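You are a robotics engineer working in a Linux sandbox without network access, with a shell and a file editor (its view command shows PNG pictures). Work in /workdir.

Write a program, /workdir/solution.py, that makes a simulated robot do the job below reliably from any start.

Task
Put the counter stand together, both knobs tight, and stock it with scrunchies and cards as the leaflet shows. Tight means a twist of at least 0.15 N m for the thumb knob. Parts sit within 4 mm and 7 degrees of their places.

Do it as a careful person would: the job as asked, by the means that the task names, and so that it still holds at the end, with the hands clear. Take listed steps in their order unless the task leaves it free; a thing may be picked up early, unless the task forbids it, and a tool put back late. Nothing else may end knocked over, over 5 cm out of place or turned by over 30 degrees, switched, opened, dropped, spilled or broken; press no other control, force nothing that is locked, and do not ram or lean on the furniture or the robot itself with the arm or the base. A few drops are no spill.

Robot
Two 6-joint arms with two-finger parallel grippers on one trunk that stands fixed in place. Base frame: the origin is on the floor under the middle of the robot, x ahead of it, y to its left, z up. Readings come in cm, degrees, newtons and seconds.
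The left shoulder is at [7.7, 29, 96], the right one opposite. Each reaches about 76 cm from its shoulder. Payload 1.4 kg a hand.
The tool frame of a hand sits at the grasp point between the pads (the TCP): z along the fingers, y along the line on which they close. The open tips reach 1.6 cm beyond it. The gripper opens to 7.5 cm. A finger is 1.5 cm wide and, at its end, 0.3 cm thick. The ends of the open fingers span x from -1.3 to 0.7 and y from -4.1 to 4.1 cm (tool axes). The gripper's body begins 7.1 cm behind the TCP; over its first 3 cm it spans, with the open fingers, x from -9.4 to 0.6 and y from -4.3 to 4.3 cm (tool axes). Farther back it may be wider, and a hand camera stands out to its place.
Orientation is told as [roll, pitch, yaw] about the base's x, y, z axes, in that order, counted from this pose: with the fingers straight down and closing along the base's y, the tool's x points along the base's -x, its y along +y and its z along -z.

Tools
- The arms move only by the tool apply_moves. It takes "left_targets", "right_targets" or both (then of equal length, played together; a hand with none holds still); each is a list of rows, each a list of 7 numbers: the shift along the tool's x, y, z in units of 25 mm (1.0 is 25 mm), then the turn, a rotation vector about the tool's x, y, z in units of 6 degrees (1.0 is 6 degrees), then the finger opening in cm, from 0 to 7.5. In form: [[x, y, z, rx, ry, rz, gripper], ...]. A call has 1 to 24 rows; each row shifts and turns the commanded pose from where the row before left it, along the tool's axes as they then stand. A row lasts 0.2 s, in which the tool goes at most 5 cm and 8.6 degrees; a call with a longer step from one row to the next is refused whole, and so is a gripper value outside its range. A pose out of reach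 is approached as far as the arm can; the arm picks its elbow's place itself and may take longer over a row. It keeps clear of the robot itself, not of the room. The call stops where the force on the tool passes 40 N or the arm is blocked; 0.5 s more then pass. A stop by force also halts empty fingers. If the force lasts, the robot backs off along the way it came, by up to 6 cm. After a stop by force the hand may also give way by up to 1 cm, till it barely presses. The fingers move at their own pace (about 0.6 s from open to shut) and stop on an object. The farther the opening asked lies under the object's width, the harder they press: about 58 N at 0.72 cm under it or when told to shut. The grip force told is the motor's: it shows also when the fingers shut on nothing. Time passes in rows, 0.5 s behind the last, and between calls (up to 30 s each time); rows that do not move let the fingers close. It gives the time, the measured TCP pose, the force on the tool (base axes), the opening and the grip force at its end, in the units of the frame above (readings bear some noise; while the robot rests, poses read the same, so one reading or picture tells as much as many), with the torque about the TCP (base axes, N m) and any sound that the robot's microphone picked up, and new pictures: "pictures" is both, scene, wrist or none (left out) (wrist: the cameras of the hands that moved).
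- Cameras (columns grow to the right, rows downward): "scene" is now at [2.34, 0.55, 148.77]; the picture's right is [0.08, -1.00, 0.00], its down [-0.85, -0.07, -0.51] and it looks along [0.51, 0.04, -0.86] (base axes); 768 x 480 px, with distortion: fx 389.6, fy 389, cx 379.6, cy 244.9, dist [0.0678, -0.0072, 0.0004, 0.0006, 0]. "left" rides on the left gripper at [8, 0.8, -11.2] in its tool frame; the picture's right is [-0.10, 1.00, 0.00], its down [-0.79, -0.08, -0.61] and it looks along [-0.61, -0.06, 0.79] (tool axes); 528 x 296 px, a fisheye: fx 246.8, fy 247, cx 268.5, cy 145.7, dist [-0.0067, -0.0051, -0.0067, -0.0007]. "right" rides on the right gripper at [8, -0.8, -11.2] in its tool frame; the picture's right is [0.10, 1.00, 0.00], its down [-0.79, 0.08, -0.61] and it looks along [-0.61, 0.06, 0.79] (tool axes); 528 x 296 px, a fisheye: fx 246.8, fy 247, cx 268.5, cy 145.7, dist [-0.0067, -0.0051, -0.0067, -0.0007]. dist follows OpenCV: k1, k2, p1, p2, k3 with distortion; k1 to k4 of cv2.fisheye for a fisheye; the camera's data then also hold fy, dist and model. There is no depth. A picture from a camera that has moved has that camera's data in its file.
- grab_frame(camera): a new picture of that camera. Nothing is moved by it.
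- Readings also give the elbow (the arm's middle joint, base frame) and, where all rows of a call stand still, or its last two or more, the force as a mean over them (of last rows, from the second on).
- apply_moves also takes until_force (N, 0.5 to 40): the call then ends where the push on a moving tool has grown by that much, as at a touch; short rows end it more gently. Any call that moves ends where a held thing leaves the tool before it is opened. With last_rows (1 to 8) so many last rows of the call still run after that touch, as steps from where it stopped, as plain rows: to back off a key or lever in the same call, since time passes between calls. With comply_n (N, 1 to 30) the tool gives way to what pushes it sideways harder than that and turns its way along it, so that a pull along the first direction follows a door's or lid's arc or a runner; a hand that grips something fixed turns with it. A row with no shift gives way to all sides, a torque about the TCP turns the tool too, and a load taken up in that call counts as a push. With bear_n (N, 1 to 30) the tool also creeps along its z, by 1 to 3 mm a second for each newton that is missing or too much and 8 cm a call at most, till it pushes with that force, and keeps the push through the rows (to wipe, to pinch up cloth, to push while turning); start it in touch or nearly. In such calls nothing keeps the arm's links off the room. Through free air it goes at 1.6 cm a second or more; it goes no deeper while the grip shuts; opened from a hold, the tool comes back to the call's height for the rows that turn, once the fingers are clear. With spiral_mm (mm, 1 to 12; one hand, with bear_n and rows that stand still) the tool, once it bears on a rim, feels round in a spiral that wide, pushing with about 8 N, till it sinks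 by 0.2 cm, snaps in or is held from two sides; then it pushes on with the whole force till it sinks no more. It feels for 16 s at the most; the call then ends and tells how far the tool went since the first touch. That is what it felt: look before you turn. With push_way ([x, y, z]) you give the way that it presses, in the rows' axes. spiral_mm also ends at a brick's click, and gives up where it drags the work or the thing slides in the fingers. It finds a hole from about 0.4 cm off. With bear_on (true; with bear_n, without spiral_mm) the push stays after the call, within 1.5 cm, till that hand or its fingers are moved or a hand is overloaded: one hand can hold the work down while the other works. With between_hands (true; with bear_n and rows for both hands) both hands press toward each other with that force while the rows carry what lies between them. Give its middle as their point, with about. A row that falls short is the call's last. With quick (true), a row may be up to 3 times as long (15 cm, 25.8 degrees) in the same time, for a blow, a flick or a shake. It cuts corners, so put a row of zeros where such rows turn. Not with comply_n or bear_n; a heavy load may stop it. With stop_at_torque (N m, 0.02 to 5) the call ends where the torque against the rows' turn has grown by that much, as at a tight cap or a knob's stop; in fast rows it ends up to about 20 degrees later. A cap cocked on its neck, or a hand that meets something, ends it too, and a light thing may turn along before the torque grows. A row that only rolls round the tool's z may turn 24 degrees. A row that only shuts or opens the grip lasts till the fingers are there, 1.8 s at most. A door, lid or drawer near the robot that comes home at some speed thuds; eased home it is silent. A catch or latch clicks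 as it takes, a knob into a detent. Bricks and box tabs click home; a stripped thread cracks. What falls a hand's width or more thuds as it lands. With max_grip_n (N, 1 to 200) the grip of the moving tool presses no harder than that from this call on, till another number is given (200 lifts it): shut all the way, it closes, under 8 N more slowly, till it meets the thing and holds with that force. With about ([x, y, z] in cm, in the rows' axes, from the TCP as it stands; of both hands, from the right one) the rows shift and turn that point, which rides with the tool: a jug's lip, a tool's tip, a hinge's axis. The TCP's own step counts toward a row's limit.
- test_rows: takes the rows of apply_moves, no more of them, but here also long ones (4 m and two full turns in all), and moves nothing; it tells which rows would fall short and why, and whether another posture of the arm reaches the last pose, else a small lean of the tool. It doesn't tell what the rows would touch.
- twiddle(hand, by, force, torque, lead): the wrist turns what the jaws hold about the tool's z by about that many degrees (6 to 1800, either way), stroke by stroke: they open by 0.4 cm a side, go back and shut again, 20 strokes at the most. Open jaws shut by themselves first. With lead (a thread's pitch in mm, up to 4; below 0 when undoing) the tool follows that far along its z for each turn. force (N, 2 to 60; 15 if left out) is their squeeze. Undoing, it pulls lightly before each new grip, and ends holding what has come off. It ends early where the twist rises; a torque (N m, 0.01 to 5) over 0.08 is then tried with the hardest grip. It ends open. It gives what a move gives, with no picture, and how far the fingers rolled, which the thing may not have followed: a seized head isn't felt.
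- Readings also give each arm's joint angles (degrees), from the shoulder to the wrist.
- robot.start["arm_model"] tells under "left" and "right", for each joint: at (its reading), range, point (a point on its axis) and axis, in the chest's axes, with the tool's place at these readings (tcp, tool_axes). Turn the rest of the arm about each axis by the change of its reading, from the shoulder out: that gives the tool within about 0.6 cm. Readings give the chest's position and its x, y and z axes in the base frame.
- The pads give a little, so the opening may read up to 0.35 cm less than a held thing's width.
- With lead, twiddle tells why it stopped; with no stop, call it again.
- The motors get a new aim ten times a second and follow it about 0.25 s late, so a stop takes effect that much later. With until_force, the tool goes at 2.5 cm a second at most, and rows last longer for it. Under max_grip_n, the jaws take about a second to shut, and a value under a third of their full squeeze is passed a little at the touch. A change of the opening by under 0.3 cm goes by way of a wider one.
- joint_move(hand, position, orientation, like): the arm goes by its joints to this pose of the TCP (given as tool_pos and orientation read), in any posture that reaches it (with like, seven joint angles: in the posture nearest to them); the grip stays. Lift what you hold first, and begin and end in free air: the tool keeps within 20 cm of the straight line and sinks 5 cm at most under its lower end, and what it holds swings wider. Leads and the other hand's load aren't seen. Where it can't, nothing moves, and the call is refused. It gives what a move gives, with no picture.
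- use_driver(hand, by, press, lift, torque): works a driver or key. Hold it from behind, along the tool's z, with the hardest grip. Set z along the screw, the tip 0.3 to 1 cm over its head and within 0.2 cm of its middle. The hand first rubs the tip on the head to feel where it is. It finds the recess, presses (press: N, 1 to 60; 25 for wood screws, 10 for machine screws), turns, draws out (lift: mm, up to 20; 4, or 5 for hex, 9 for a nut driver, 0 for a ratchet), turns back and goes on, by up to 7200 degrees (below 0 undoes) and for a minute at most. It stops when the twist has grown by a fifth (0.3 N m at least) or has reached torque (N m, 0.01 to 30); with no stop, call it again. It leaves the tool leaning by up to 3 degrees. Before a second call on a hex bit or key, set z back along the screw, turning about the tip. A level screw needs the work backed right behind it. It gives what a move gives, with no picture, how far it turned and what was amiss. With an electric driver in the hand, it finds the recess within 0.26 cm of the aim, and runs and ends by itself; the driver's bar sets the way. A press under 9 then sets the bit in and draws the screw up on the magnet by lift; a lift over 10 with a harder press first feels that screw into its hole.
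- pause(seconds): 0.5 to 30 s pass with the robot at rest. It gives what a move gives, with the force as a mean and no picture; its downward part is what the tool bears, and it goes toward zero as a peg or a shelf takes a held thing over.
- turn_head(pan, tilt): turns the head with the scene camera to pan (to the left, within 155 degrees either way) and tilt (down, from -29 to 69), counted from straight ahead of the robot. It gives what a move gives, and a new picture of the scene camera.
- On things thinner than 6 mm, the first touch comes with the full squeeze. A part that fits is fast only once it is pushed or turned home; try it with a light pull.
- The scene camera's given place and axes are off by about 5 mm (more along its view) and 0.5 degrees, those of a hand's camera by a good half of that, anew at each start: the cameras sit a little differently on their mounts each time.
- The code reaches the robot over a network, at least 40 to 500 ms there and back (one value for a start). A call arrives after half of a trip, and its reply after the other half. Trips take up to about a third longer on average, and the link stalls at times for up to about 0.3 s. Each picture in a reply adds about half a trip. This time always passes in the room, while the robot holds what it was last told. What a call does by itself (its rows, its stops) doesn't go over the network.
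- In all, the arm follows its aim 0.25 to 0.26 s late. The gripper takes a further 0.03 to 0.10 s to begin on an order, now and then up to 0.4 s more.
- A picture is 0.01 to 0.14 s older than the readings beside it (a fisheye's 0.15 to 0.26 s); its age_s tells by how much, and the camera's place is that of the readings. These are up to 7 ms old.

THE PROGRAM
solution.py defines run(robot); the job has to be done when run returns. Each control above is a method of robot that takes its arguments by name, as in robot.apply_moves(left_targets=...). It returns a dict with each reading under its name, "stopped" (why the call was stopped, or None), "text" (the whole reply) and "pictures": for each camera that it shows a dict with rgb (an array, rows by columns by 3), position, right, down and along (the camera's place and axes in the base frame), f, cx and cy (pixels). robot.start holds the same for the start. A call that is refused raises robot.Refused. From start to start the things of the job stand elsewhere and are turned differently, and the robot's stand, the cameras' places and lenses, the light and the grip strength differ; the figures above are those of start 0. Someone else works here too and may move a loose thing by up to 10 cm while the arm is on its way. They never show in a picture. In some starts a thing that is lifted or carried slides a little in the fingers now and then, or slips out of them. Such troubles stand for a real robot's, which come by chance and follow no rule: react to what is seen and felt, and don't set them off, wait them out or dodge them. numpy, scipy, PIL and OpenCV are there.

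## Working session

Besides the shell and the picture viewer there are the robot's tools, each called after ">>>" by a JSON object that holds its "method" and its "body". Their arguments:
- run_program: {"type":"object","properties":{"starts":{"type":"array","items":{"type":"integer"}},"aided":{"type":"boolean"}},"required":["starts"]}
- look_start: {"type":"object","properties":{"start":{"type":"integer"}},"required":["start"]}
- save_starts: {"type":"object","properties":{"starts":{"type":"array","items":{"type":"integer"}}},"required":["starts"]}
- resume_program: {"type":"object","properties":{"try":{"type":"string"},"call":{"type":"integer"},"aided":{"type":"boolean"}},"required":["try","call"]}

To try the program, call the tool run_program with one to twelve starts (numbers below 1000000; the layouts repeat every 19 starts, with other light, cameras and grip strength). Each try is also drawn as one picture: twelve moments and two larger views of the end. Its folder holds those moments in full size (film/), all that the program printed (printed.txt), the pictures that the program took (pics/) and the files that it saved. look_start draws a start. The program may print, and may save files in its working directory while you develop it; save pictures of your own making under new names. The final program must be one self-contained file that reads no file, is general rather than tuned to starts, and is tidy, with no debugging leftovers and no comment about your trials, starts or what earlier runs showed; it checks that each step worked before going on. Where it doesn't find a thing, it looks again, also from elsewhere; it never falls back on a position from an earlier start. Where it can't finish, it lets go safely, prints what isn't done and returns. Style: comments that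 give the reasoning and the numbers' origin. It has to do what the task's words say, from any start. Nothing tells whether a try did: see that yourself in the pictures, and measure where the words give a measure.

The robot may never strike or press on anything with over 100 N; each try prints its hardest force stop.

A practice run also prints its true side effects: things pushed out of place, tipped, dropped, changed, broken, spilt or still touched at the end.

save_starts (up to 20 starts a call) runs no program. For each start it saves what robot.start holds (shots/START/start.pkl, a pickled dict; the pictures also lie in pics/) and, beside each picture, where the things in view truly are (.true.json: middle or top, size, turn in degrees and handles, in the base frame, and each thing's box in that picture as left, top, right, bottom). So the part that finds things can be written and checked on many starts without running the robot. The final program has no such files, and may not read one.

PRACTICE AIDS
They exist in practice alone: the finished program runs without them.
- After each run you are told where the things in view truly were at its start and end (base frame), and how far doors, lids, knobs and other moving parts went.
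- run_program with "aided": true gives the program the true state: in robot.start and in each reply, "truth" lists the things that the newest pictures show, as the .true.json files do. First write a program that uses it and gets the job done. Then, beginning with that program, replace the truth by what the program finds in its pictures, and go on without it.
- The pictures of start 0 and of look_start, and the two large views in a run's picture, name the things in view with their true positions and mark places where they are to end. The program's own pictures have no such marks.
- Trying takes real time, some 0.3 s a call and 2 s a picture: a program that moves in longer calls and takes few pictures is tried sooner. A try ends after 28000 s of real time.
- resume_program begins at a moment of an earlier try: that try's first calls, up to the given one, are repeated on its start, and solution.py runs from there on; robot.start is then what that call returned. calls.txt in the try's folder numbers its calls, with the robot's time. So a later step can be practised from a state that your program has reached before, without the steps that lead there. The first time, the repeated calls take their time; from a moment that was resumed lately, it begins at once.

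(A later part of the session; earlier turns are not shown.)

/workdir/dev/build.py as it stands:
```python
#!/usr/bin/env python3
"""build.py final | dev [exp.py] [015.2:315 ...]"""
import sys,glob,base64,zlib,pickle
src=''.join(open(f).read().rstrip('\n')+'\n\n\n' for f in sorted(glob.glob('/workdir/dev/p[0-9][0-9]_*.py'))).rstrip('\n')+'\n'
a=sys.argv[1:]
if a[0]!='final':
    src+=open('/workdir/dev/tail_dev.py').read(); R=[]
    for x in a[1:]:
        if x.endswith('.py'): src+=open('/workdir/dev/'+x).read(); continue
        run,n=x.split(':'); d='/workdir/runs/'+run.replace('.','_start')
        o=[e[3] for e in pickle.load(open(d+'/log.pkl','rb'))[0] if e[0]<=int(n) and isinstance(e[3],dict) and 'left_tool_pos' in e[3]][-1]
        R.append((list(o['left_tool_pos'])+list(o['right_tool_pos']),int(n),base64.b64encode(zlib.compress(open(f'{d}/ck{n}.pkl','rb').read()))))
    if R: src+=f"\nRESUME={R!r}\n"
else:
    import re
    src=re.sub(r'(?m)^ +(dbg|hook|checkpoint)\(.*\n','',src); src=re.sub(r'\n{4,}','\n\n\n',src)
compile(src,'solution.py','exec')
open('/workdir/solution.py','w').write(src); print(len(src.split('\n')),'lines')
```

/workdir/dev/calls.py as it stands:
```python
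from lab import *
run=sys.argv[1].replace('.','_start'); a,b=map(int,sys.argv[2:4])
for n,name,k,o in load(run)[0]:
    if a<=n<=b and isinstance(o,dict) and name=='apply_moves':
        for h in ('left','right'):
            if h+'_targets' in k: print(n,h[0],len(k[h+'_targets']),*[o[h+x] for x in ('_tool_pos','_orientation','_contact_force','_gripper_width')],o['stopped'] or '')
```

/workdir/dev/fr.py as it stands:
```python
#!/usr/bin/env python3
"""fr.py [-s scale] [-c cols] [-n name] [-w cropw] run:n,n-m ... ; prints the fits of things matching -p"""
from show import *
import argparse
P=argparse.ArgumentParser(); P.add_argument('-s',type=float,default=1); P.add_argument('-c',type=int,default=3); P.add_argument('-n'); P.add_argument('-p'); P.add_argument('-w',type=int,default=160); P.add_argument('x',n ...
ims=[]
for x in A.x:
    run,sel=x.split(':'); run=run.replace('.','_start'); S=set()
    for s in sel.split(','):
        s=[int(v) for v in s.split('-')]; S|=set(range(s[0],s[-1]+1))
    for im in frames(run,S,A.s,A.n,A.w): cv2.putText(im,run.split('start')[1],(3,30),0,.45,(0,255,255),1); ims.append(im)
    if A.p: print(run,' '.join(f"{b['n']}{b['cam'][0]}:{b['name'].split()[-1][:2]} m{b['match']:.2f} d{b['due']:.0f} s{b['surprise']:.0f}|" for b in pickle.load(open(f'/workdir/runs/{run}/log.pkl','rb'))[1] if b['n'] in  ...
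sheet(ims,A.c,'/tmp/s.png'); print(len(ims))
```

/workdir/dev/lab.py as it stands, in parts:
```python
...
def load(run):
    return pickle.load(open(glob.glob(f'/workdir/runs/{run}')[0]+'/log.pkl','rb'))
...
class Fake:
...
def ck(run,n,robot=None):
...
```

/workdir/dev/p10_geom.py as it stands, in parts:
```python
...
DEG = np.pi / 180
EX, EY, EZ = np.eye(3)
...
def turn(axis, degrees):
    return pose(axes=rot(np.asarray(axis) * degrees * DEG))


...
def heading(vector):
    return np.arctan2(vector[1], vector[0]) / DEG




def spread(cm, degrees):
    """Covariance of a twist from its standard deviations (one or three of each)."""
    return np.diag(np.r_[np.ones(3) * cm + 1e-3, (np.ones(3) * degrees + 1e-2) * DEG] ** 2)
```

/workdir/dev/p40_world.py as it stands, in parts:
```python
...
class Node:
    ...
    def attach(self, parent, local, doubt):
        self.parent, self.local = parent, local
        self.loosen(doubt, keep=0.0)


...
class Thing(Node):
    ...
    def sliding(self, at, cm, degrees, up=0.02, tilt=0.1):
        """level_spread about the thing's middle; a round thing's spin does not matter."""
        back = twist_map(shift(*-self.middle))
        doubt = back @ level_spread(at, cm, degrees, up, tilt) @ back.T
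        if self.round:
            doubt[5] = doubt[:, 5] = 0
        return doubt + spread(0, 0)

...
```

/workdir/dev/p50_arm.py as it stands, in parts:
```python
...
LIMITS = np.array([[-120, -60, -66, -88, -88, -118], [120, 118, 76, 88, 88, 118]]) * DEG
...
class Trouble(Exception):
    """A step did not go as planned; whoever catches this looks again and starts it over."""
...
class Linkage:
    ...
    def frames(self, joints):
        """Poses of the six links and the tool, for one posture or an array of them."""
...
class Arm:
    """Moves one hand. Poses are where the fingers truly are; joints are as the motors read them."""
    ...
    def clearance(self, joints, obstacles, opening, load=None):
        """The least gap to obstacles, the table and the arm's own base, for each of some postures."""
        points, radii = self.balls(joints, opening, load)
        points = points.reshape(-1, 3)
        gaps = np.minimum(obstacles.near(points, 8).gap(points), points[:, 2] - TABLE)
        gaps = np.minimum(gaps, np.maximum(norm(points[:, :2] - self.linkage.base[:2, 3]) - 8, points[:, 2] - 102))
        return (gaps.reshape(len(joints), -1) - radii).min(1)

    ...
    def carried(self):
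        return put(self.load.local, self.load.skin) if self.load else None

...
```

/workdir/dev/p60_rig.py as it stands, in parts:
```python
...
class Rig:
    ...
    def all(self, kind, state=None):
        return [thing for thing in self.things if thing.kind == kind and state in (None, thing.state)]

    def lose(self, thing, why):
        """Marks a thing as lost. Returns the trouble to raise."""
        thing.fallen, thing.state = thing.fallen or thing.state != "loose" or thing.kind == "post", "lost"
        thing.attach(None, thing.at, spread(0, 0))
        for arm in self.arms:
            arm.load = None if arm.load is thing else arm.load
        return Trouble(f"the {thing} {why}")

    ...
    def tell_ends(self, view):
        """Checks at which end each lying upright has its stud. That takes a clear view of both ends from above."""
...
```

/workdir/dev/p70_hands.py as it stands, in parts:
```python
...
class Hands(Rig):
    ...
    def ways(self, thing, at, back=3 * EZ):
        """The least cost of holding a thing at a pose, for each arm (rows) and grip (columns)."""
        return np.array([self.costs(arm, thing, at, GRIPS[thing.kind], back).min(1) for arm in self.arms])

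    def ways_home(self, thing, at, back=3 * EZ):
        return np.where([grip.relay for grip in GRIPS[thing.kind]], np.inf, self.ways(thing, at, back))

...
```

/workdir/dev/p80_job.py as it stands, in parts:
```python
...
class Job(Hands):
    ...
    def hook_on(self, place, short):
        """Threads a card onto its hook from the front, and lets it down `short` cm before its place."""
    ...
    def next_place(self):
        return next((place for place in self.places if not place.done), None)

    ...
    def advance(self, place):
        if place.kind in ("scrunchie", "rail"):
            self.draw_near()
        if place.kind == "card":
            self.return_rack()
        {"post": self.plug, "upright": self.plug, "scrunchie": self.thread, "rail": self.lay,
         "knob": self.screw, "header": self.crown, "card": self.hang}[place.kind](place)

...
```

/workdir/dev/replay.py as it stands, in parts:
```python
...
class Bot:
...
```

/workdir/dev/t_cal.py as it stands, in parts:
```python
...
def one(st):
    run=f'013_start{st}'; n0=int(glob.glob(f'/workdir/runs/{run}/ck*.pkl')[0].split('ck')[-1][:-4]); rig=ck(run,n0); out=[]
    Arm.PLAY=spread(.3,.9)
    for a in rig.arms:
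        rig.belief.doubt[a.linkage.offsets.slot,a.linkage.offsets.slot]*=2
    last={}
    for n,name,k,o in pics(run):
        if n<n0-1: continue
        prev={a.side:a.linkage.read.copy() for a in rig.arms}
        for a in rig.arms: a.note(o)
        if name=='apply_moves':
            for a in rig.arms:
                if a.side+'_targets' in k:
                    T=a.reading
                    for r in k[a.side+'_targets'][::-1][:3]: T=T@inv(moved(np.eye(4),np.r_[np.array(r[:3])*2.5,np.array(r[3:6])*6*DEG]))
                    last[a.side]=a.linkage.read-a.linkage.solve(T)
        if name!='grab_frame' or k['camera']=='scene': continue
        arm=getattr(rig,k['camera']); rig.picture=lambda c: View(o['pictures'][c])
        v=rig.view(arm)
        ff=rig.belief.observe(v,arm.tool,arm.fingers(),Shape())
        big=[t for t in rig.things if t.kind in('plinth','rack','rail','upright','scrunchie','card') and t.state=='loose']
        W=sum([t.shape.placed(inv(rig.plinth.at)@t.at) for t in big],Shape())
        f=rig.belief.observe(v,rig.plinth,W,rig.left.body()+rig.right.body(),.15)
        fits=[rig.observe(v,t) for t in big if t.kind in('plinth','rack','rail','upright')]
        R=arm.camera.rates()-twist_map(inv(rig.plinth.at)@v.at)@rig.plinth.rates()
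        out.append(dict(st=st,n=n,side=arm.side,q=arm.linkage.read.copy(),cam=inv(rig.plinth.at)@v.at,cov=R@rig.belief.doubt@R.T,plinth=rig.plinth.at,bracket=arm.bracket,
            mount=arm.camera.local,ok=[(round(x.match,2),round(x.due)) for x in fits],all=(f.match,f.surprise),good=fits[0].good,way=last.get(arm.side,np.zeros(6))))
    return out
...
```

View /workdir/runs/060_start276/pics/171_scene.png

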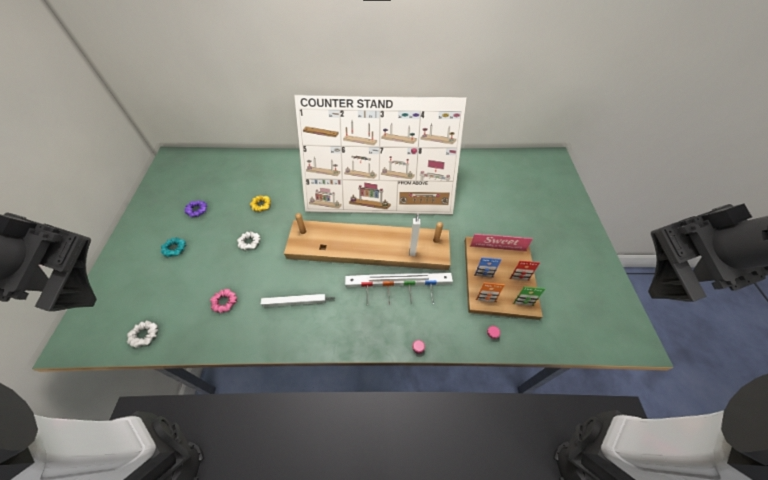

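```bash
cd /workdir/dev; cat p60_rig.py
```

```text
# ---------------------------------------------------------------- looking round

class Rig:
    """The robot, the things, and what is known of them."""

    def __init__(self, robot):
        self.robot, self.belief, self.arms = robot, Filter(), []
        self.left, self.right = self.arms = [Arm(self, side) for side in ("left", "right")]
        self.head = Node(self.belief, None, np.eye(4), spread(0, 0))
        kit = [("plinth", "wood"), ("rack", "wood"), ("header", "pink")] + [("card", colour) for colour in HOOKS]
        kit += [("rail", "white")] + [("upright", "white")] * 2
        kit += [("scrunchie", colour) for stack in STACKS.values() for colour in stack]
        kit += [("knob", "pink")] * 2 + [("post", "wood")] * 2
        self.things = [Thing(self.belief, *entry) for entry in kit]
        self.plinth, self.rack = self.things[:2]
        self.table, self.room = None, DECK
        # At the start the hands look down on the table; the head sees it well only once they are parked.
        self.table_colours = {arm.side: View(robot.start["pictures"][arm.side]).table_colour for arm in self.arms}

    def call(self, name, **arguments):
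        reply = getattr(self.robot, name)(**arguments)
        for arm in self.arms:
            arm.note(reply)
        return reply

    def move(self, rows, **options):
        """Plays rows for one arm or both. Returns the last reply."""
        count = max(map(len, rows.values()))
        rows = {arm: some + [[0] * 6 + some[-1][6:]] * (count - len(some)) for arm, some in rows.items()}
        for first in range(0, count, 24):
            reply = self.call("apply_moves", **{arm.side + "_targets": rows[arm][first:first + 24] for arm in rows},
                              **options)
            if reply["stopped"] or "out of reach" in reply["text"]:
                for arm in rows:
                    arm.lose_aim()
                break
        for arm in rows:
            if arm.load and (arm.width < 0.5 * arm.hold.width - 0.2 or "left the tool" in reply["text"]):
                raise self.lose(arm.load, "slipped out")
        return reply

    def picture(self, camera, reply=None):
        reply = reply or self.call("grab_frame", camera=camera)
        view = View(reply["pictures"][camera], self.table_colours.get(camera))
        self.table_colours.setdefault(camera, view.table_colour)
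        return view

    def all(self, kind, state=None):
        return [thing for thing in self.things if thing.kind == kind and state in (None, thing.state)]

    def lose(self, thing, why):
        """Marks a thing as lost. Returns the trouble to raise."""
        thing.fallen, thing.state = thing.fallen or thing.state != "loose" or thing.kind == "post", "lost"
        thing.attach(None, thing.at, spread(0, 0))
        for arm in self.arms:
            arm.load = None if arm.load is thing else arm.load
        return Trouble(f"the {thing} {why}")

    def other(self, arm):
        return self.right if arm is self.left else self.left

    def nearest(self, thing):
        return min(self.arms, key=lambda arm: norm(thing.centre - arm.linkage.base[:3, 3]))

    def solids(self, but=()):
        """Everything in the room except the arms."""
        return sum((thing.shape.bulk(thing.at) for thing in self.things if thing.state != "lost" and thing not in but),
                   self.room)

    def obstacles(self, arm, but=()):
        return self.solids([arm.load, *but]) + self.other(arm).body()

    def cover(self, thing):
        return self.solids([thing]) + self.left.body() + self.right.body()

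    def view(self, arm=None):
        """A new picture from a hand's camera, or from the head's."""
        view = self.picture(arm.side if arm else "scene")
        if arm:  # the camera's told place is a newer reading of the tool
            arm.read(view.at @ inv(arm.bracket), arm.linkage.read, 0.01)
        view.camera = arm.camera if arm else self.head
        view.at = view.camera.at
        return view

    def observe(self, view, thing, jolt=None):
        """Fits a thing where it should be or, failing that, where a push or a slip would put it."""
        if jolt is None:
            jolt = thing.jolt(0.4, 2) if thing.state == "home" else thing.jolt(0.8, 6)
        others = self.solids([thing] + [self.rack] * (thing.parent is self.rack))
        strays = [at for at in thing.strays(view.camera) if others.gap(put(at, thing.skin)).min() > -0.5]
        return self.belief.observe(view, thing, thing.shape, self.cover(thing), thing.rough, jolt, strays)

    def register(self, view, but=()):
        """Pins the camera down on the large things in the picture."""
        for thing in self.things:
            large = thing.kind in ("plinth", "rack", "rail", "upright")
            if large and thing.state in ("loose", "home") and thing not in but:
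                self.observe(view, thing)

    def turn_head(self, pan, tilt):
        view = self.picture("scene", self.call("turn_head", pan=pan, tilt=tilt))
        self.head.attach(None, view.at, spread((0.5, 0.5, 0.7), 0.5))
        view.camera = self.head
        return view

    def park(self, arm):
        """Out to the side, where the arm hides nothing on the table."""
        target = shift(27, 46 * arm.sign, 102) @ tool_axes(-20 * arm.sign, 24)
        if norm(arm.at[:3, 3] - target[:3, 3]) > 3:
            arm.travel(target, right_of_way=False)

    def locate(self, view, thing):
        """Searches a whole picture for a lost thing."""
        cover = self.cover(thing)
        if thing.kind in ("card", "header") and self.rack.state != "lost":
            for slot in CARD_SLOTS if thing.kind == "card" else [HEADER_SLOT]:
                top = [(0, y, 2 * thing.middle[2] - down) for y in (-1.6, -1, 1, 1.6) for down in (0.5, 1.5, 2.5)]
                hue = np.median(sample(view.chroma, view.project(put(self.rack.at @ slot, top))[None])[0], 0)
                if thing.kind == "header" or thing.colour == min(HOOKS, key=lambda colour: off_colour(hue, colour)):
                    thing.attach(self.rack, slot, spread((0.1, 0.1, 0.03), (0.3, 2, 0.5)))
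                    if self.observe(view, thing).match > (0.5 if thing.fallen else 0.2):
                        thing.state = "loose"
                        return
        thing.attach(None, thing.at, spread(0, 0))
        if thing.kind in ("card", "header") and not thing.fallen:
            return
        fit = Plan(view, cover, self.table).find(thing)
        for base in (self.plinth, self.rack) if thing.fallen else ():  # it may have landed on them
            x, y, top = base.shape.corners().max(0) + (3, 3, 0)
            over_it = box(None, (-x, x), (-y, y), (-9, 9)).placed(base.at)
            fit = fit or Plan(view, cover, over_it, TABLE + top).find(thing)
        if fit:
            thing.attach(None, fit.at, thing.sliding(fit.at, 1.0, 2))
            if self.observe(view, thing).good:
                thing.state = "loose"

    def survey(self, view):
        """Checks in a picture that each thing is still there, and seeks those that are not."""
        for thing in self.things:
            if thing.state == "loose" or thing.state == "home" and view.camera is self.head:
                fit = self.observe(view, thing)
                gone = fit.due > 5 and not fit.good
                if gone and thing.kind == "scrunchie" and thing.parent:
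                    # In a stack it hardly shows, so it is gone only if it is seen elsewhere.
                    gone = Plan(view, self.cover(None), self.table).find(thing)
                if gone:
                    thing.fallen, thing.state = thing.fallen or thing.state == "home", "lost"
        for thing in self.things:
            if thing.state == "lost":
                self.locate(view, thing)
        self.tell_ends(view)

    def tell_ends(self, view):
        """Checks at which end each lying upright has its stud. That takes a clear view of both ends from above."""
        eye, round_the_stud = view.at[:3, 3], list(itertools.product([0], (-1.5, 0, 1.5), (15, 17.5)))
        for thing in self.all("upright", "loose"):
            flipped, cover = thing.at @ shift(z=UPRIGHT_LENGTH) @ turn(EX, 180), self.cover(thing)
            ends = np.r_[put(thing.at, round_the_stud), put(flipped, round_the_stud)]
            clear = view.shows(view.project(ends)).all() and cover.entry(eye, ends).min() > 1
            if (clear and unit(eye - thing.centre)[2] > 0.6
                    and end_evidence(view, thing, flipped) > end_evidence(view, thing, thing.at) + 0.35
                    and Fit(view, thing.shape, thing.at, spread(0.1, 0.5), cover).good):
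                dbg('flipped', thing.centre, tr('upright'))
                thing.attach(None, flipped, thing.sliding(flipped, 0.3, 1))

    def study(self, thing):
        """Looks from three sides how a thing lies. One view does not tell whether it leans on something."""
        arm, views = self.nearest(thing), [self.view()]
        thing.loosen(thing.sliding(thing.at, 1, 3, 1, 0.1 if thing.kind == "knob" else 8))
        there = self.observe(views[0], thing).good
        while len(views) < 3 and self.watch(arm, [thing.centre], views[-1]):
            views.append(self.view(arm))
            self.register(views[-1], [thing])
            there |= self.observe(views[-1], thing).good
        if not there:
            thing.fallen = True
            raise self.lose(thing, "does not lie as expected")
        self.tell_ends(views[-1])
        if thing.kind == "knob" and len(views) == 3:  # nearly a ball in outline, so all its ways to lie are tried
            cover, centre = self.solids([thing]), thing.centre
            guesses = [pose(centre) @ turn(EZ, yaw) @ pose(axes=lying[:3, :3]) @ pose(-thing.middle)
                       for lying in thing.rests for yaw in (range(0, 360, 20) if lying[0, 2] > 0.1 else [0])]
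            scores = [np.mean([Fit(view, thing.shape, at, thing.sliding(at, 0.2, 4, 0.2), cover).match
                               for view in views[-2:]]) + 0.05 * at[2, 2] for at in guesses]
            at = guesses[np.argmax(scores)]
            dbg('scores', (np.array(scores) * 100).round().astype(int))
            thing.attach(None, at, thing.sliding(at, 0.3, 5, 0.2))
        dbg('fallen', thing, thing.centre, thing.at[:3, 2], tr(thing.kind))

    def calibrate(self, arm):
        """Looks at the fingers and the plinth from postures that differ in every joint."""
        for yaw, tilt, roll, aside, opening in ((0, 15, 0, 8, 7.5), (-20, 40, -45, 6, 4), (-80, 10, 0, 2, 7.5),
                                                (-50, 35, 40, 6, 7.5)):
            for nearer in range(0, 30, 4):
                target = (pose(self.plinth.centre + (-8 - nearer, aside * arm.sign, 0))
                          @ tool_axes(yaw * arm.sign, tilt, roll * arm.sign) @ shift(9, 0, -18))
                joints = arm.joints_for(target[None])
                if arm.leeway(joints)[0] > 5 and arm.clearance(joints, self.obstacles(arm), WIDE)[0] > 3:
                    arm.travel(target, opening)
                    view = self.view(arm)
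                    self.belief.observe(view, arm.tool, arm.fingers(), Shape())
                    # At first the camera may be 40 px off; only all things together cannot be mistaken.
                    everything = sum((thing.shape.placed(inv(self.plinth.at) @ thing.at)
                                      for thing in self.things if thing.state == "loose"), Shape())
                    self.belief.observe(view, self.plinth, everything, arm.body(), 0.15)
                    self.register(view)
                    self.tell_ends(view)
                    break

    def watch(self, arm, points, camera):
        """Has a hand look at some points, from near by and across another camera's view. Returns it, if it can."""
        middle = np.mean(points, 0)
        sight = unit((-0.4, 0, 0.92))  # in tool axes: just past the fingertips
        tools = np.array([pose(middle) @ tool_axes(yaw, tilt) @ pose(-arm.camera.local[:3, 3] - away * sight)
                          for yaw in range(-120, 121, 15) for tilt in (0, 15, 30, 42, 54)
                          for away in (20, 24, 29, 35, 43)] + [arm.at])
        joints = arm.joints_for(tools)
        eyes = (tools @ arm.camera.local)[:, :3, 3]
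        across = norm(np.cross(unit(eyes - middle), unit(camera.at[:3, 3] - middle)))
        cost = norm(eyes - middle) / (across + 0.3)
        cost[-1] *= 0.75  # staying put is preferred
        obstacles = self.obstacles(arm)
        for i in np.argsort(cost):
            rays = unit(put(inv(tools[i] @ arm.camera.local), points))
            if arm.leeway(joints[i]) < 3 or rays[:, 2].min() < 0.75 or abs(rays[:, 1] + 0.25).max() > 0.22:
                continue
            if (arm.clearance(joints[i:i + 1], obstacles, WIDE)[0] > 2.5
                    and arm.apart(joints[i:i + 1])[0] > 7
                    and obstacles.entry(eyes[i], np.array(points)).min() > 0.93):
                if i < len(tools) - 1:
                    arm.travel(tools[i], WIDE, right_of_way=False)
                return [arm]
        return []
```

```bash
cd /workdir/dev; sed -n '/^class Thing/,/^class Plan/p' p40_world.py
```

```text
class Thing(Node):
    """A part. Its state is "lost", "loose" (on the table or in the rack), "held" or "home"."""

    def __init__(self, belief, kind, colour):
        super().__init__(belief, None, np.eye(4), spread(0, 0))
        self.kind, self.colour, self.state, self.fallen = kind, colour, "lost", False
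        draw, self.rests = KINDS[kind]
        self.coloured, self.plain = draw(colour), draw("foreign")
        self.middle = self.shape.solids[0][1].min(0) + np.ptp(self.shape.solids[0][1], axis=0) / 2
        self.rough = 0.2 if kind == "scrunchie" else 0.0
        self.round = kind in ("post", "scrunchie", "knob")
        skin = np.r_[self.shape.corners(), self.shape.pieces[:, 0]]
        self.skin = skin[np.unique(np.rint(skin / 1.5), axis=0, return_index=True)[1]]

    def __str__(self):
        return f"{self.colour} {self.kind}"

    @property
    def shape(self):
        """A card that lies flat may mirror the light, and then it looks white."""
        return self.plain if self.kind == "card" and not self.parent else self.coloured

    @property
    def centre(self):
        return put(self.at, self.middle)

    def sliding(self, at, cm, degrees, up=0.02, tilt=0.1):
        """level_spread about the thing's middle; a round thing's spin does not matter."""
        back = twist_map(shift(*-self.middle))
        doubt = back @ level_spread(at, cm, degrees, up, tilt) @ back.T
        if self.round:
            doubt[5] = doubt[:, 5] = 0
        return doubt + spread(0, 0)

    def jolt(self, cm, degrees):
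        """Covariance of a move that the thing is free to make."""
        if self.state == "held":  # it slides and swings in the plane of the pads
            doubt = twist_map(self.local) @ spread((cm, 0.02, cm), (0.3, degrees, 0.3)) @ twist_map(self.local).T
        elif self.parent and self.kind != "rail":  # the rail stays level as the uprights sway under it
            doubt = spread(cm / 2, degrees)
        else:
            return self.sliding(self.at, cm, degrees)
        if self.round:
            doubt[5] = doubt[:, 5] = 0
        return doubt + spread(0, 0)

    def strays(self, camera):
        """Poses that a fit would not find by itself. What has slid along its sides still matches with them."""
        held, lying = self.state == "held", not self.parent and self.at[2, 2] < 0.5
        if self.kind == "upright" and held and camera.parent is self.parent:
            return []  # the hand that holds it sees neither end well
        if self.kind == "rail" and (held or not self.parent):
            return [self.at @ shift(y=cm) for cm in np.arange(-10.2, 10.3, 0.6)]
        if self.kind in ("upright", "post", "card") and lying or self.kind == "upright" and held:
            return [self.at @ shift(z=cm) for cm in np.arange(-self.middle[2], self.middle[2], 0.45)]
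        if held:
            return [shift(z=-cm) @ self.at for cm in np.arange(0.45, 3, 0.45)]
        if self.kind == "card" and self.parent and self.parent.kind == "rail":  # its hole lets it twist by 56 degrees
            return [self.at @ turn(EZ, twist) for twist in range(-56, 57, 14)]
        if self.kind == "card" and self.parent:  # it may lean sideways on the end of its slot, which is 1.2 cm deep
            slot = self.parent.at @ min(CARD_SLOTS, key=lambda slot: norm((slot - self.local)[:3, 3]))
            return [slot @ shift(z=1.2 + abs(tip) / 34) @ turn(EX, tip) @ shift(z=-1.2) for tip in range(-45, 46, 15)]
        return []


class Plan:
```

```bash
cd /workdir/dev; for s in 216 217 205; do echo == $s; grep -B3 -A3 -E '> .*(force|Stopped|stopped)|does not reach' /workdir/runs/060_start$s/debug.txt | cut -c1-260; done; python3 - <<'E'
import pickle,glob
for d in sorted(glob.glob('/workdir/runs/0[456][0-9]_*/log.pkl')):
    try: L=pickle.load(open(d,'rb'))[0]
    except Exception as e: continue
    hi=[(n,h[0],round(o[h+'_tool_pos'][2])) for n,name,k,o in L if isinstance(o,dict) and name=='apply_moves' for h in ('left','right') if o[h+'_tool_pos'][2]>122 and h+'_targets' in k]
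    if hi: print(d.split('/')[-2],hi)
E
```

```text
== 216
[124 292s] CHECKPOINT right white upright
[131 313s] TROUBLE the white upright is not where it was
[134 324s] CHECKPOINT right white upright
[144 349s]   > apply_moves stopped in row 5 (right hand): the force on the tool passed its limit at 40 N (the readings are from after the stop); the commanded pose is now the measured one
[158 382s] stood 1.82
[159 385s] wiggled 2.45
[162 387s] seen 1.87 [ 0.06 -0.31 -0.07 -0.45  1.93  0.66]
== 217
[245 509s] down [-0.03 -0.02  0.15  0.02 -0.05  0.27] 5.82
[248 512s] left [-0.1  -0.01  0.04 -0.62 -0.38  0.  ]
[248 512s] CHECKPOINT right teal scrunchie
[255 526s]   > apply_moves stopped in row 5 (left hand): the force on the tool passed its limit at 40 N (the readings are from after the stop); the commanded pose is now the measured one
[264 547s] ring [-0.09  0.14  7.78 -0.05  0.22 -0.07] 5.55
[265 552s] down [-0.16  0.01  0.41 -0.15  0.12  0.17] 5.55
[268 556s] left [-0.04 -0.05  0.04 -0.33 -0.51 -0.  ]
== 205
[313 564s] down [-0.06 -0.03  0.09 -0.17  0.12 -0.02] 5.6
[316 567s] left [-0.04  0.05  0.03  0.08 -0.01 -0.  ]
[316 567s] CHECKPOINT right yellow scrunchie
[331 592s] TROUBLE the left arm does not reach
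[334 598s] CHECKPOINT right yellow scrunchie
[359 644s] ring [-0.18 -0.01  6.33 -0.29  1.41 -0.04] 5.73
[360 649s] down [-0.2   0.01  0.19 -0.36 -0.01  0.24] 5.73
040_start50 [(862, 'r', 122)]
040_start51 [(863, 'r', 139)]
040_start53 [(884, 'r', 144)]
044_start43 [(956, 'r', 143), (957, 'r', 153)]
045_start55 [(842, 'r', 139)]
045_start62 [(875, 'r', 131)]
045_start65 [(140, 'l', 145)]
046_start66 [(925, 'r', 123)]
046_start73 [(958, 'r', 135)]
047_start69 [(875, 'r', 125)]
048_start81 [(1032, 'r', 130)]
048_start83 [(1069, 'r', 130)]
050_start77 [(992, 'r', 135)]
050_start88 [(869, 'r', 126)]
050_start89 [(953, 'r', 137)]
050_start91 [(898, 'r', 144)]
050_start93 [(964, 'r', 146), (965, 'r', 156)]
050_start96 [(882, 'r', 142)]
058_start130 [(969, 'r', 125)]
060_start121 [(889, 'r', 122)]
060_start205 [(955, 'r', 151)]
060_start206 [(954, 'r', 143), (955, 'r', 160), (956, 'r', 156)]
060_start216 [(988, 'r', 126)]
060_start217 [(891, 'r', 126)]
060_start284 [(918, 'r', 128)]
```

```bash
cd /workdir/dev; python3 calls.py 060.216 135 148 | cut -c1-200; python3 calls.py 060.217 248 259 | cut -c1-200; ./fr.py -s 1 -c 3 060.216:136-146 060.217:250-256 >/dev/null; cp /tmp/s.png /tmp/s1.png; sed -n '/def bring/,/def plug/p' p80_job.py
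```

```text
135 r 24 [50.09, 12.61, 81.49] [8.5, 25.5, -74.9] [-3.5, -2.1, -0.1] 3.54 
137 r 3 [50.37, 12.94, 80.34] [7.8, 25.5, -75.5] [-11.1, -8.3, 1.2] 3.54 
138 r 7 [49.71, 12.67, 77.88] [6.2, 24.6, -76.2] [1.4, 0.0, -0.2] 3.54 
139 r 7 [50.38, 13.21, 80.16] [8.7, 25.6, -75.3] [-10.9, -7.0, 1.2] 3.54 
140 r 7 [50.01, 12.96, 79.19] [7.4, 25.2, -75.7] [-10.8, -8.0, 0.9] 3.54 
142 r 5 [50.9, 13.14, 77.97] [8.7, 25.7, -75.6] [-11.6, -6.5, 0.8] 3.54 
143 r 1 [50.97, 13.24, 77.72] [8.8, 26.1, -75.5] [6.1, 4.6, 0.6] 1.52 
144 r 5 [49.47, 12.2, 78.82] [3.5, 24.1, -77.8] [-0.9, -1.0, -2.1] 1.52 stopped in row 5 (right hand): the force on the tool passed its limit at 40 N (the readings are from after the stop); the comman
146 r 24 [64.55, -11.53, 101.34] [-7.1, -73.6, 14.7] [4.4, 2.0, 2.3] 1.52 
147 r 4 [64.28, -11.6, 94.14] [-7.1, -73.4, 14.7] [0.1, 0.2, 1.3] 1.52 
148 r 5 [62.43, -13.71, 92.69] [44.9, -79.9, -35.0] [1.8, 0.4, -1.1] 1.52 
250 l 23 [35.38, 47.08, 78.91] [3.0, -38.0, 26.3] [0.4, 0.8, 2.0] 7.51 
252 l 2 [35.22, 47.01, 77.86] [2.9, -37.8, 26.4] [0.9, 0.5, 4.3] 7.51 
253 l 7 [35.26, 46.96, 76.79] [2.8, -38.1, 26.1] [-0.7, -1.1, 2.0] 7.51 
255 l 5 [35.27, 46.88, 75.22] [2.8, -37.7, 25.9] [0.6, 0.0, -1.5] 7.51 stopped in row 5 (left hand): the force on the tool passed its limit at 40 N (the readings are from after the stop); the commande
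256 l 1 [35.29, 46.84, 75.22] [2.8, -37.7, 25.9] [1.0, 1.3, -0.6] 5.55 
257 l 4 [35.55, 46.89, 78.33] [2.8, -38.2, 25.8] [-0.9, 0.5, -3.2] 5.55 
258 r 15 [27.13, -45.42, 101.74] [0.7, -23.9, 20.8] [0.8, 1.7, -1.5] 3.62 
    def bring(self, place, back, short=np.eye(4)):
        """Fetches a part for a place. Returns the arm, the part, and its seat in the base's axes."""
        things = [thing for thing in self.things if place.takes(thing) and thing.state in ("loose", "held")]
        if not things:
            raise Trouble(f"no part found for the {place.name}")
        arm, spin = self.fetch(things, place.at @ short, back)
        for each in self.places:
            each.thing = None if each.thing is arm.load else each.thing
        place.thing, place.seat, place.finished, arm.way_out = arm.load, place.local @ spin, False, back
        return arm, arm.load, place.seat

    def plug(self, place):
```

View /tmp/s1.png

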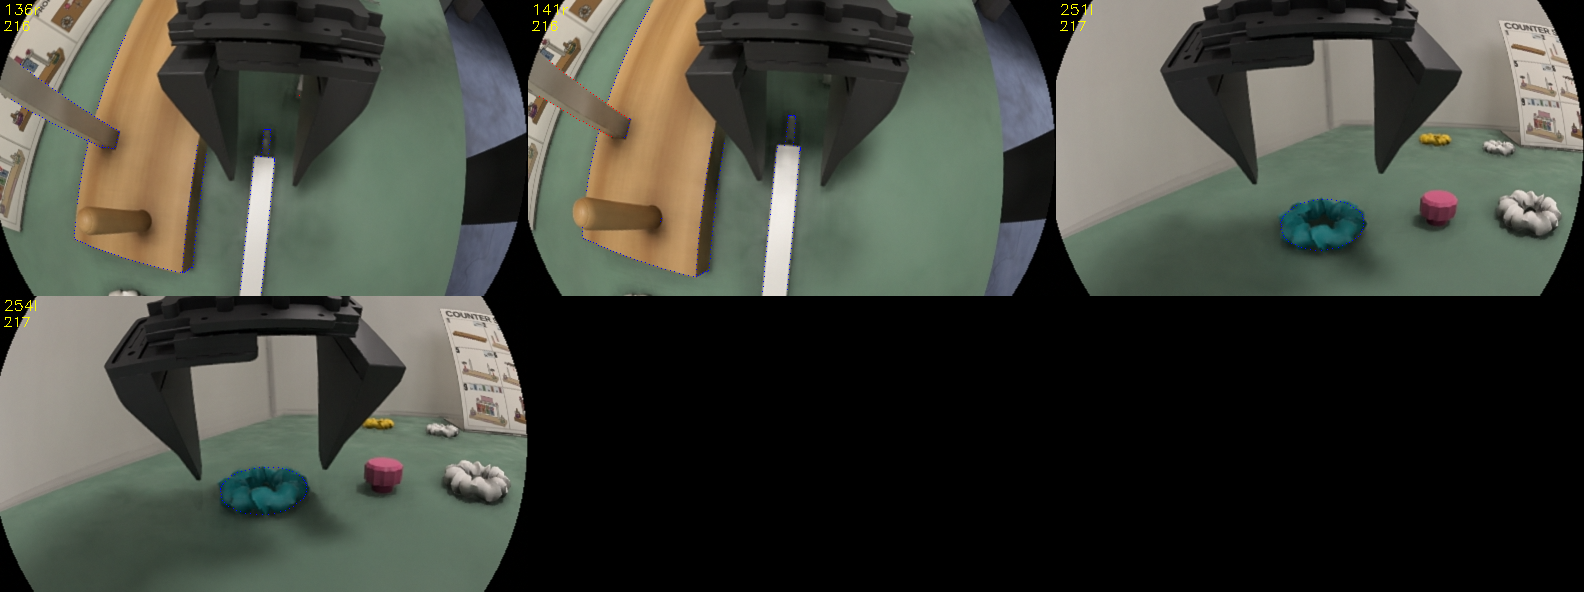

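```bash
cd /workdir/dev; ./E <<'E'
sub('''        for attempt in range(800):
            end, margin = attempt % 2, 1.8 - 0.4 * (attempt // 200)
            if attempt % 200 < 80:
                jog = random.normal(size=3) * (attempt % 200 // 8) * (0.6, 0.6, 0) + (0, 0, 3 + attempt % 8 * 2.5)
''','''        # Ways found by chance swing wide, so a tighter arch is preferred to them.
        stages = (1.8, True), (1.4, True), (1.1, True), (1.4, False), (1.0, False), (0.6, True), (0.6, False)
        for (margin, arched), attempt in itertools.product(stages, range(120)):
            end = attempt % 2
            if arched:
                jog = random.normal(size=3) * (attempt // 8) * (0.6, 0.6, 0) + (0, 0, 3 + attempt % 8 * 2.5)
''')
sub('''            corner = np.clip(corner, LIMITS[0] + 3 * DEG, LIMITS[1] - 3 * DEG)
''','''            corner = np.clip(corner, LIMITS[0] + np.array([3, 3, 9, 3, 3, 3]) * DEG, LIMITS[1] - 3 * DEG)
''')
sub('''        self.opening = self.opening if opening is None else opening
''','''        self.opening = self.opening if opening is None or self.load else opening
''')
sub('''            for each in self.places:  # the fingers may brush the neighbours, so these are looked at again
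                each.finished &= each.kind != "card" or abs(each.local[1, 3] - place.local[1, 3]) > 6
            self.hook_on(place, 1.2)
''','''            self.hook_on(place, 1.2)
            for each in self.places:  # the fingers may have brushed the neighbours, so these are looked at again
                each.finished &= each.kind != "card" or abs(each.local[1, 3] - place.local[1, 3]) > 6
''')
sub('''        self.tell_ends(views[-1])
        if thing.kind == "knob" and''','''        if thing.kind == "upright":  # its roll hardly shows in its outline, but it comes to rest on a face
            at = thing.at @ turn(EZ, heading(-thing.at[2]))
            thing.attach(None, at, thing.sliding(at, 0.3, 1, 0.1))
        self.tell_ends(views[-1])
        if thing.kind == "knob" and''')
sub('''            raise Trouble(f"no way to move the {thing}")''','''            raise self.lose(thing, "cannot be moved as it seems to lie")''')
E
grep -n "def heading" -A4 p10_geom.py; sed -n '/^class Place/,/^class Job/p' p80_job.py; grep -n "\.opening\b" p80_job.py p70_hands.py p60_rig.py
cat > t_routes.py <<'E'
from lab import *
from replay import Bot,Done
import re
dbg=checkpoint=hook=lambda *a:None
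tr=lambda *a:[]
rel=lambda *a:0
def route(s,goal,obs,old=Arm.route):
    t0=time.time(); c=old(s,goal,obs); st=s.linkage.read
    if s.load:
        P=np.concatenate([np.linspace(a,b,20) for a,b in zip([st]+c,c)])
        print(RUN,s.side,s.load,len(c),'top',s.linkage.frames(P)[-1][:,2,3].max().round(),'clear',s.clearance(P,obs,s.width,s.carried()).min().round(2),s.clearance(P[[0,-1]],obs,s.width,s.carried()),round(time.time()-t0,1),flush=True)
        raise Done
    return c
Arm.route=route
# start from the logged state: skip to the grip
def one(run,n):
    global RUN; RUN=run
    cks=sorted(int(re.findall(r'ck(\d+)',f)[0]) for f in glob.glob(f'/workdir/runs/{run}/ck*.pkl')); c=max(k for k in cks if k<n)
    bot=Bot(run); bot.i=[e[0] for e in bot.L].index(c+1)
    job=ck(run,c,bot)
    try: job.advance(job.next_place())
    except Done as e:
        if str(e): print(run,e)
    except Trouble as e: print(run,e)
for run,n in (('060_start206',954),('060_start205',955),('060_start216',988),('060_start217',891),('060_start284',918),('060_start121',889)): one(run,n)
job=ck('060_start276',138,Fake()); th=job.all('upright','loose')[0]
th.attach(None,th.at@turn(EZ,heading(-th.at[2])),spread(.1,1)); print(th.at, np.isfinite(job.ways(th,th.at,4*EZ)+job.ways_home(th,job.next_place().at)).sum(1))
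E
OMP_NUM_THREADS=1 timeout 400 python3 t_routes.py
```

```text
79:def heading(vector):
80-    return np.arctan2(vector[1], vector[0]) / DEG
81-
82-
83-
class Place:
    """Where a part belongs: a pose on another part."""

    def __init__(self, name, kind, colour, base, local):
        self.name, self.kind, self.colour, self.base, self.local = name, kind, colour, base, local
        self.thing, self.seat, self.finished = None, local, False

    @property
    def at(self):
        return self.base.at @ self.local

    def takes(self, thing):
        return (thing.kind, thing.colour) == (self.kind, self.colour)

    @property
    def filled(self):
        return self.thing is not None and self.thing.state == "home"

    @property
    def done(self):
        """A knob has to be tightened too, and a card squared."""
        return self.filled and (self.finished or self.kind not in ("knob", "card"))


class Job(Hands):
p80_job.py:619:            arm.opening, before = 6.0, place.at @ shift(x=-3.5) @ tips
p80_job.py:629:            arm.opening = 2.2 * np.cos(twisted)  # halfway between the hook and either edge
p70_hands.py:7:        self.at, self.width, self.opening, self.cost, self.force = at, width, opening, cost, force
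p70_hands.py:54:        for opening in {grip.opening for grip in grips}:
p70_hands.py:55:            able = (leeway > 2) & np.array([[grip.opening == opening] for grip in grips])
p70_hands.py:112:        self.close_in(arm, thing, spin @ grip.at, grip.opening)
p70_hands.py:119:            arm.grip(grip.opening)
060_start206 right red card 3 top 111.0 clear 1.35 [1.35 1.7 ] 0.8Traceback (most recent call last):
  File "/workdir/dev/t_routes.py", line 25, in <module>
    for run,n in (('060_start206',954),('060_start205',955),('060_start216',988),('060_start217',891),('060_start284',918),('060_start121',889)): one(run,n)
                                                                                                                                                  ~~~^^^^^^^
  File "/workdir/dev/t_routes.py", line 21, in one
    try: job.advance(job.next_place())
         ~~~~~~~~~~~^^^^^^^^^^^^^^^^^^
  File "/workdir/dev/p80_job.py", line 690, in advance
    self.return_rack()
    ~~~~~~~~~~~~~~~~^^
  File "/workdir/dev/p80_job.py", line 520, in return_rack
    self.slide_rack(self.rack_stood)
    ~~~~~~~~~~~~~~~^^^^^^^^^^^^^^^^^
  File "/workdir/dev/p80_job.py", line 482, in slide_rack
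    dbg('slid', card, twist[:2], twist[5] / DEG, (arm.at - tools[-1])[:3, 3], arm.force)
    ^^^
NameError: name 'dbg' is not defined
```

```bash
cd /workdir/dev; ./E <<'E'
sub('''itertools.product(tips, self.arms[::-1]),''','''itertools.product(tips, [arm for arm in self.arms[::-1] if not arm.load]),''')
E
sed -i 's/^dbg=checkpoint=hook=lambda \*a:None/import lab; lab.dbg=lab.checkpoint=lab.hook=lambda *a:None/; s/^tr=lambda/lab.tr=lambda/; s/^rel=lambda/lab.rel=lambda/' t_routes.py; OMP_NUM_THREADS=1 timeout 400 python3 t_routes.py
```

```text
060_start206 right red card 3 top 111.0 clear 1.35 [1.35 1.7 ] 0.7
060_start205 right orange card 3 top 104.0 clear 1.42 [1.42 1.7 ] 0.5
060_start216 right green card 3 top 103.0 clear 1.65 [1.75 1.65] 0.2
060_start217 right green card 3 top 103.0 clear 1.49 [1.81 1.68] 0.3
060_start284 right green card 3 top 103.0 clear 1.51 [1.57 1.68] 0.3
060_start121 right green card 3 top 103.0 clear 1.64 [1.8  1.66] 0.2
[[ 0.    1.    0.05 37.83]
 [-0.    0.05 -1.   26.98]
 [-1.   -0.    0.   74.73]
 [ 0.    0.    0.    1.  ]] [38  0]
```

```bash
cd /workdir/dev; ./build.py final; python3 lint.py; awk 'length>120' ../solution.py; grep -n -E "dbg|checkpoint|hook\(|truth|DEV|start [0-9]|trial" ../solution.py; wc ../solution.py; sed -n 1,120p ../solution.py
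```

```text
2464 lines
unused []
long [] 2464
  2463  16357 133238 ../solution.py
"""Builds the counter stand and stocks it, in the order of its leaflet.

1. The two posts and the two uprights go into the plinth, which is then slid near.
2. Three scrunchies go onto each post.
3. The rail goes over the uprights' studs, and both knobs are screwed tight.
4. The header goes into the rail's slot, and each card onto the hook of its colour.

The parts fit within a millimetre, while the arms are soft and read their pose some
millimetres and degrees wrong. So the program fits the parts' outlines in its pictures,
which calibrates the arms as it goes, and it looks before and after each step. A step
that goes wrong is begun anew after a look round.
"""

import contextlib
import itertools

import cv2
import numpy as np
from scipy.spatial import ConvexHull
from scipy.spatial.transform import Rotation

# ---------------------------------------------------------------- poses
# A pose is a 4 x 4 matrix, lengths are in cm. A "twist" is a small change of a
# pose in its own axes: three shifts, then a rotation vector in radians.

DEG = np.pi / 180
EX, EY, EZ = np.eye(3)


def pose(position=(0, 0, 0), axes=np.eye(3)):
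    out = np.eye(4)
    out[:3, :3], out[:3, 3] = axes, position
    return out


def shift(x=0.0, y=0.0, z=0.0):
    return pose((x, y, z))


def rot(vector):
    return cv2.Rodrigues(np.array(vector, float))[0]


def turn(axis, degrees):
    return pose(axes=rot(np.asarray(axis) * degrees * DEG))


def inv(at):
    return pose(-at[:3, :3].T @ at[:3, 3], at[:3, :3].T)


def moved(at, twist):
    return at @ pose(twist[:3], rot(twist[3:]))


def twist_to(start, end):
    step = inv(start) @ end
    return np.r_[step[:3, 3], Rotation.from_matrix(step[:3, :3]).as_rotvec()]


def twist_map(at):
    """Matrix that turns a twist of a frame into the twist of the pose `at` riding on it."""
    back = at[:3, :3].T
    return np.block([[back, back @ np.cross(at[:3, 3], np.eye(3))], [np.zeros((3, 3)), back]])


def put(at, points):
    return np.asarray(points, float) @ at[:3, :3].T + at[:3, 3]


def norm(vectors):
    return np.linalg.norm(vectors, axis=-1)


def unit(vectors):
    return np.asarray(vectors) / np.maximum(norm(vectors), 1e-9)[..., None]


def heading(vector):
    return np.arctan2(vector[1], vector[0]) / DEG


def spread(cm, degrees):
    """Covariance of a twist from its standard deviations (one or three of each)."""
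    return np.diag(np.r_[np.ones(3) * cm + 1e-3, (np.ones(3) * degrees + 1e-2) * DEG] ** 2)


# ---------------------------------------------------------------- pictures
# A colour is the pair log(R/G), log(B/G) less that of the table top in the same
# picture, which takes out shade and colour cast. Each class is a line between two
# such pairs (its paler and its deeper look) and a tolerance round that line.
COLOURS = {
    "table": ((0.03, 0.02), (-0.07, -0.04), 0.07),
    "white": ((0.15, 0.07), (0.22, 0.13), 0.07),
    "warm": ((0.22, 0.08), (0.31, 0.0), 0.06),  # white in the light that the plinth throws back
    "wood": ((0.33, -0.23), (0.61, -0.62), 0.14),
    "pink": ((0.68, 0.33), (1.25, 0.62), 0.19),
    "purple": ((0.52, 0.80), (0.80, 1.30), 0.24),
    "teal": ((-0.45, 0.10), (-2.50, 0.18), 0.19),
    "yellow": ((0.36, -0.90), (0.50, -2.60), 0.19),
    "red": ((1.10, 0.0), (2.50, 0.20), 0.26),
    "orange": ((0.76, -0.45), (1.05, -1.15), 0.19),
    "green": ((-0.32, -0.38), (-1.20, -1.20), 0.24),
    "blue": ((-0.05, 0.42), (-0.80, 0.90), 0.24),
}


def off_colour(chroma, name):
    """How far colours are from a class, in units of its tolerance."""
    pale, deep, tolerance = (np.float32(value) for value in COLOURS[name])
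    line = deep - pale
    part = np.clip((chroma - pale) @ line / (line @ line), 0, 1)
    return norm(chroma - pale - part[..., None] * line) / tolerance


def sample(image, pixels):
    """Bilinear look-up; pixels has the shape (rows, columns, 2)."""
    return cv2.remap(image, pixels.astype(np.float32), None, cv2.INTER_LINEAR,
                     borderMode=cv2.BORDER_REPLICATE)
```

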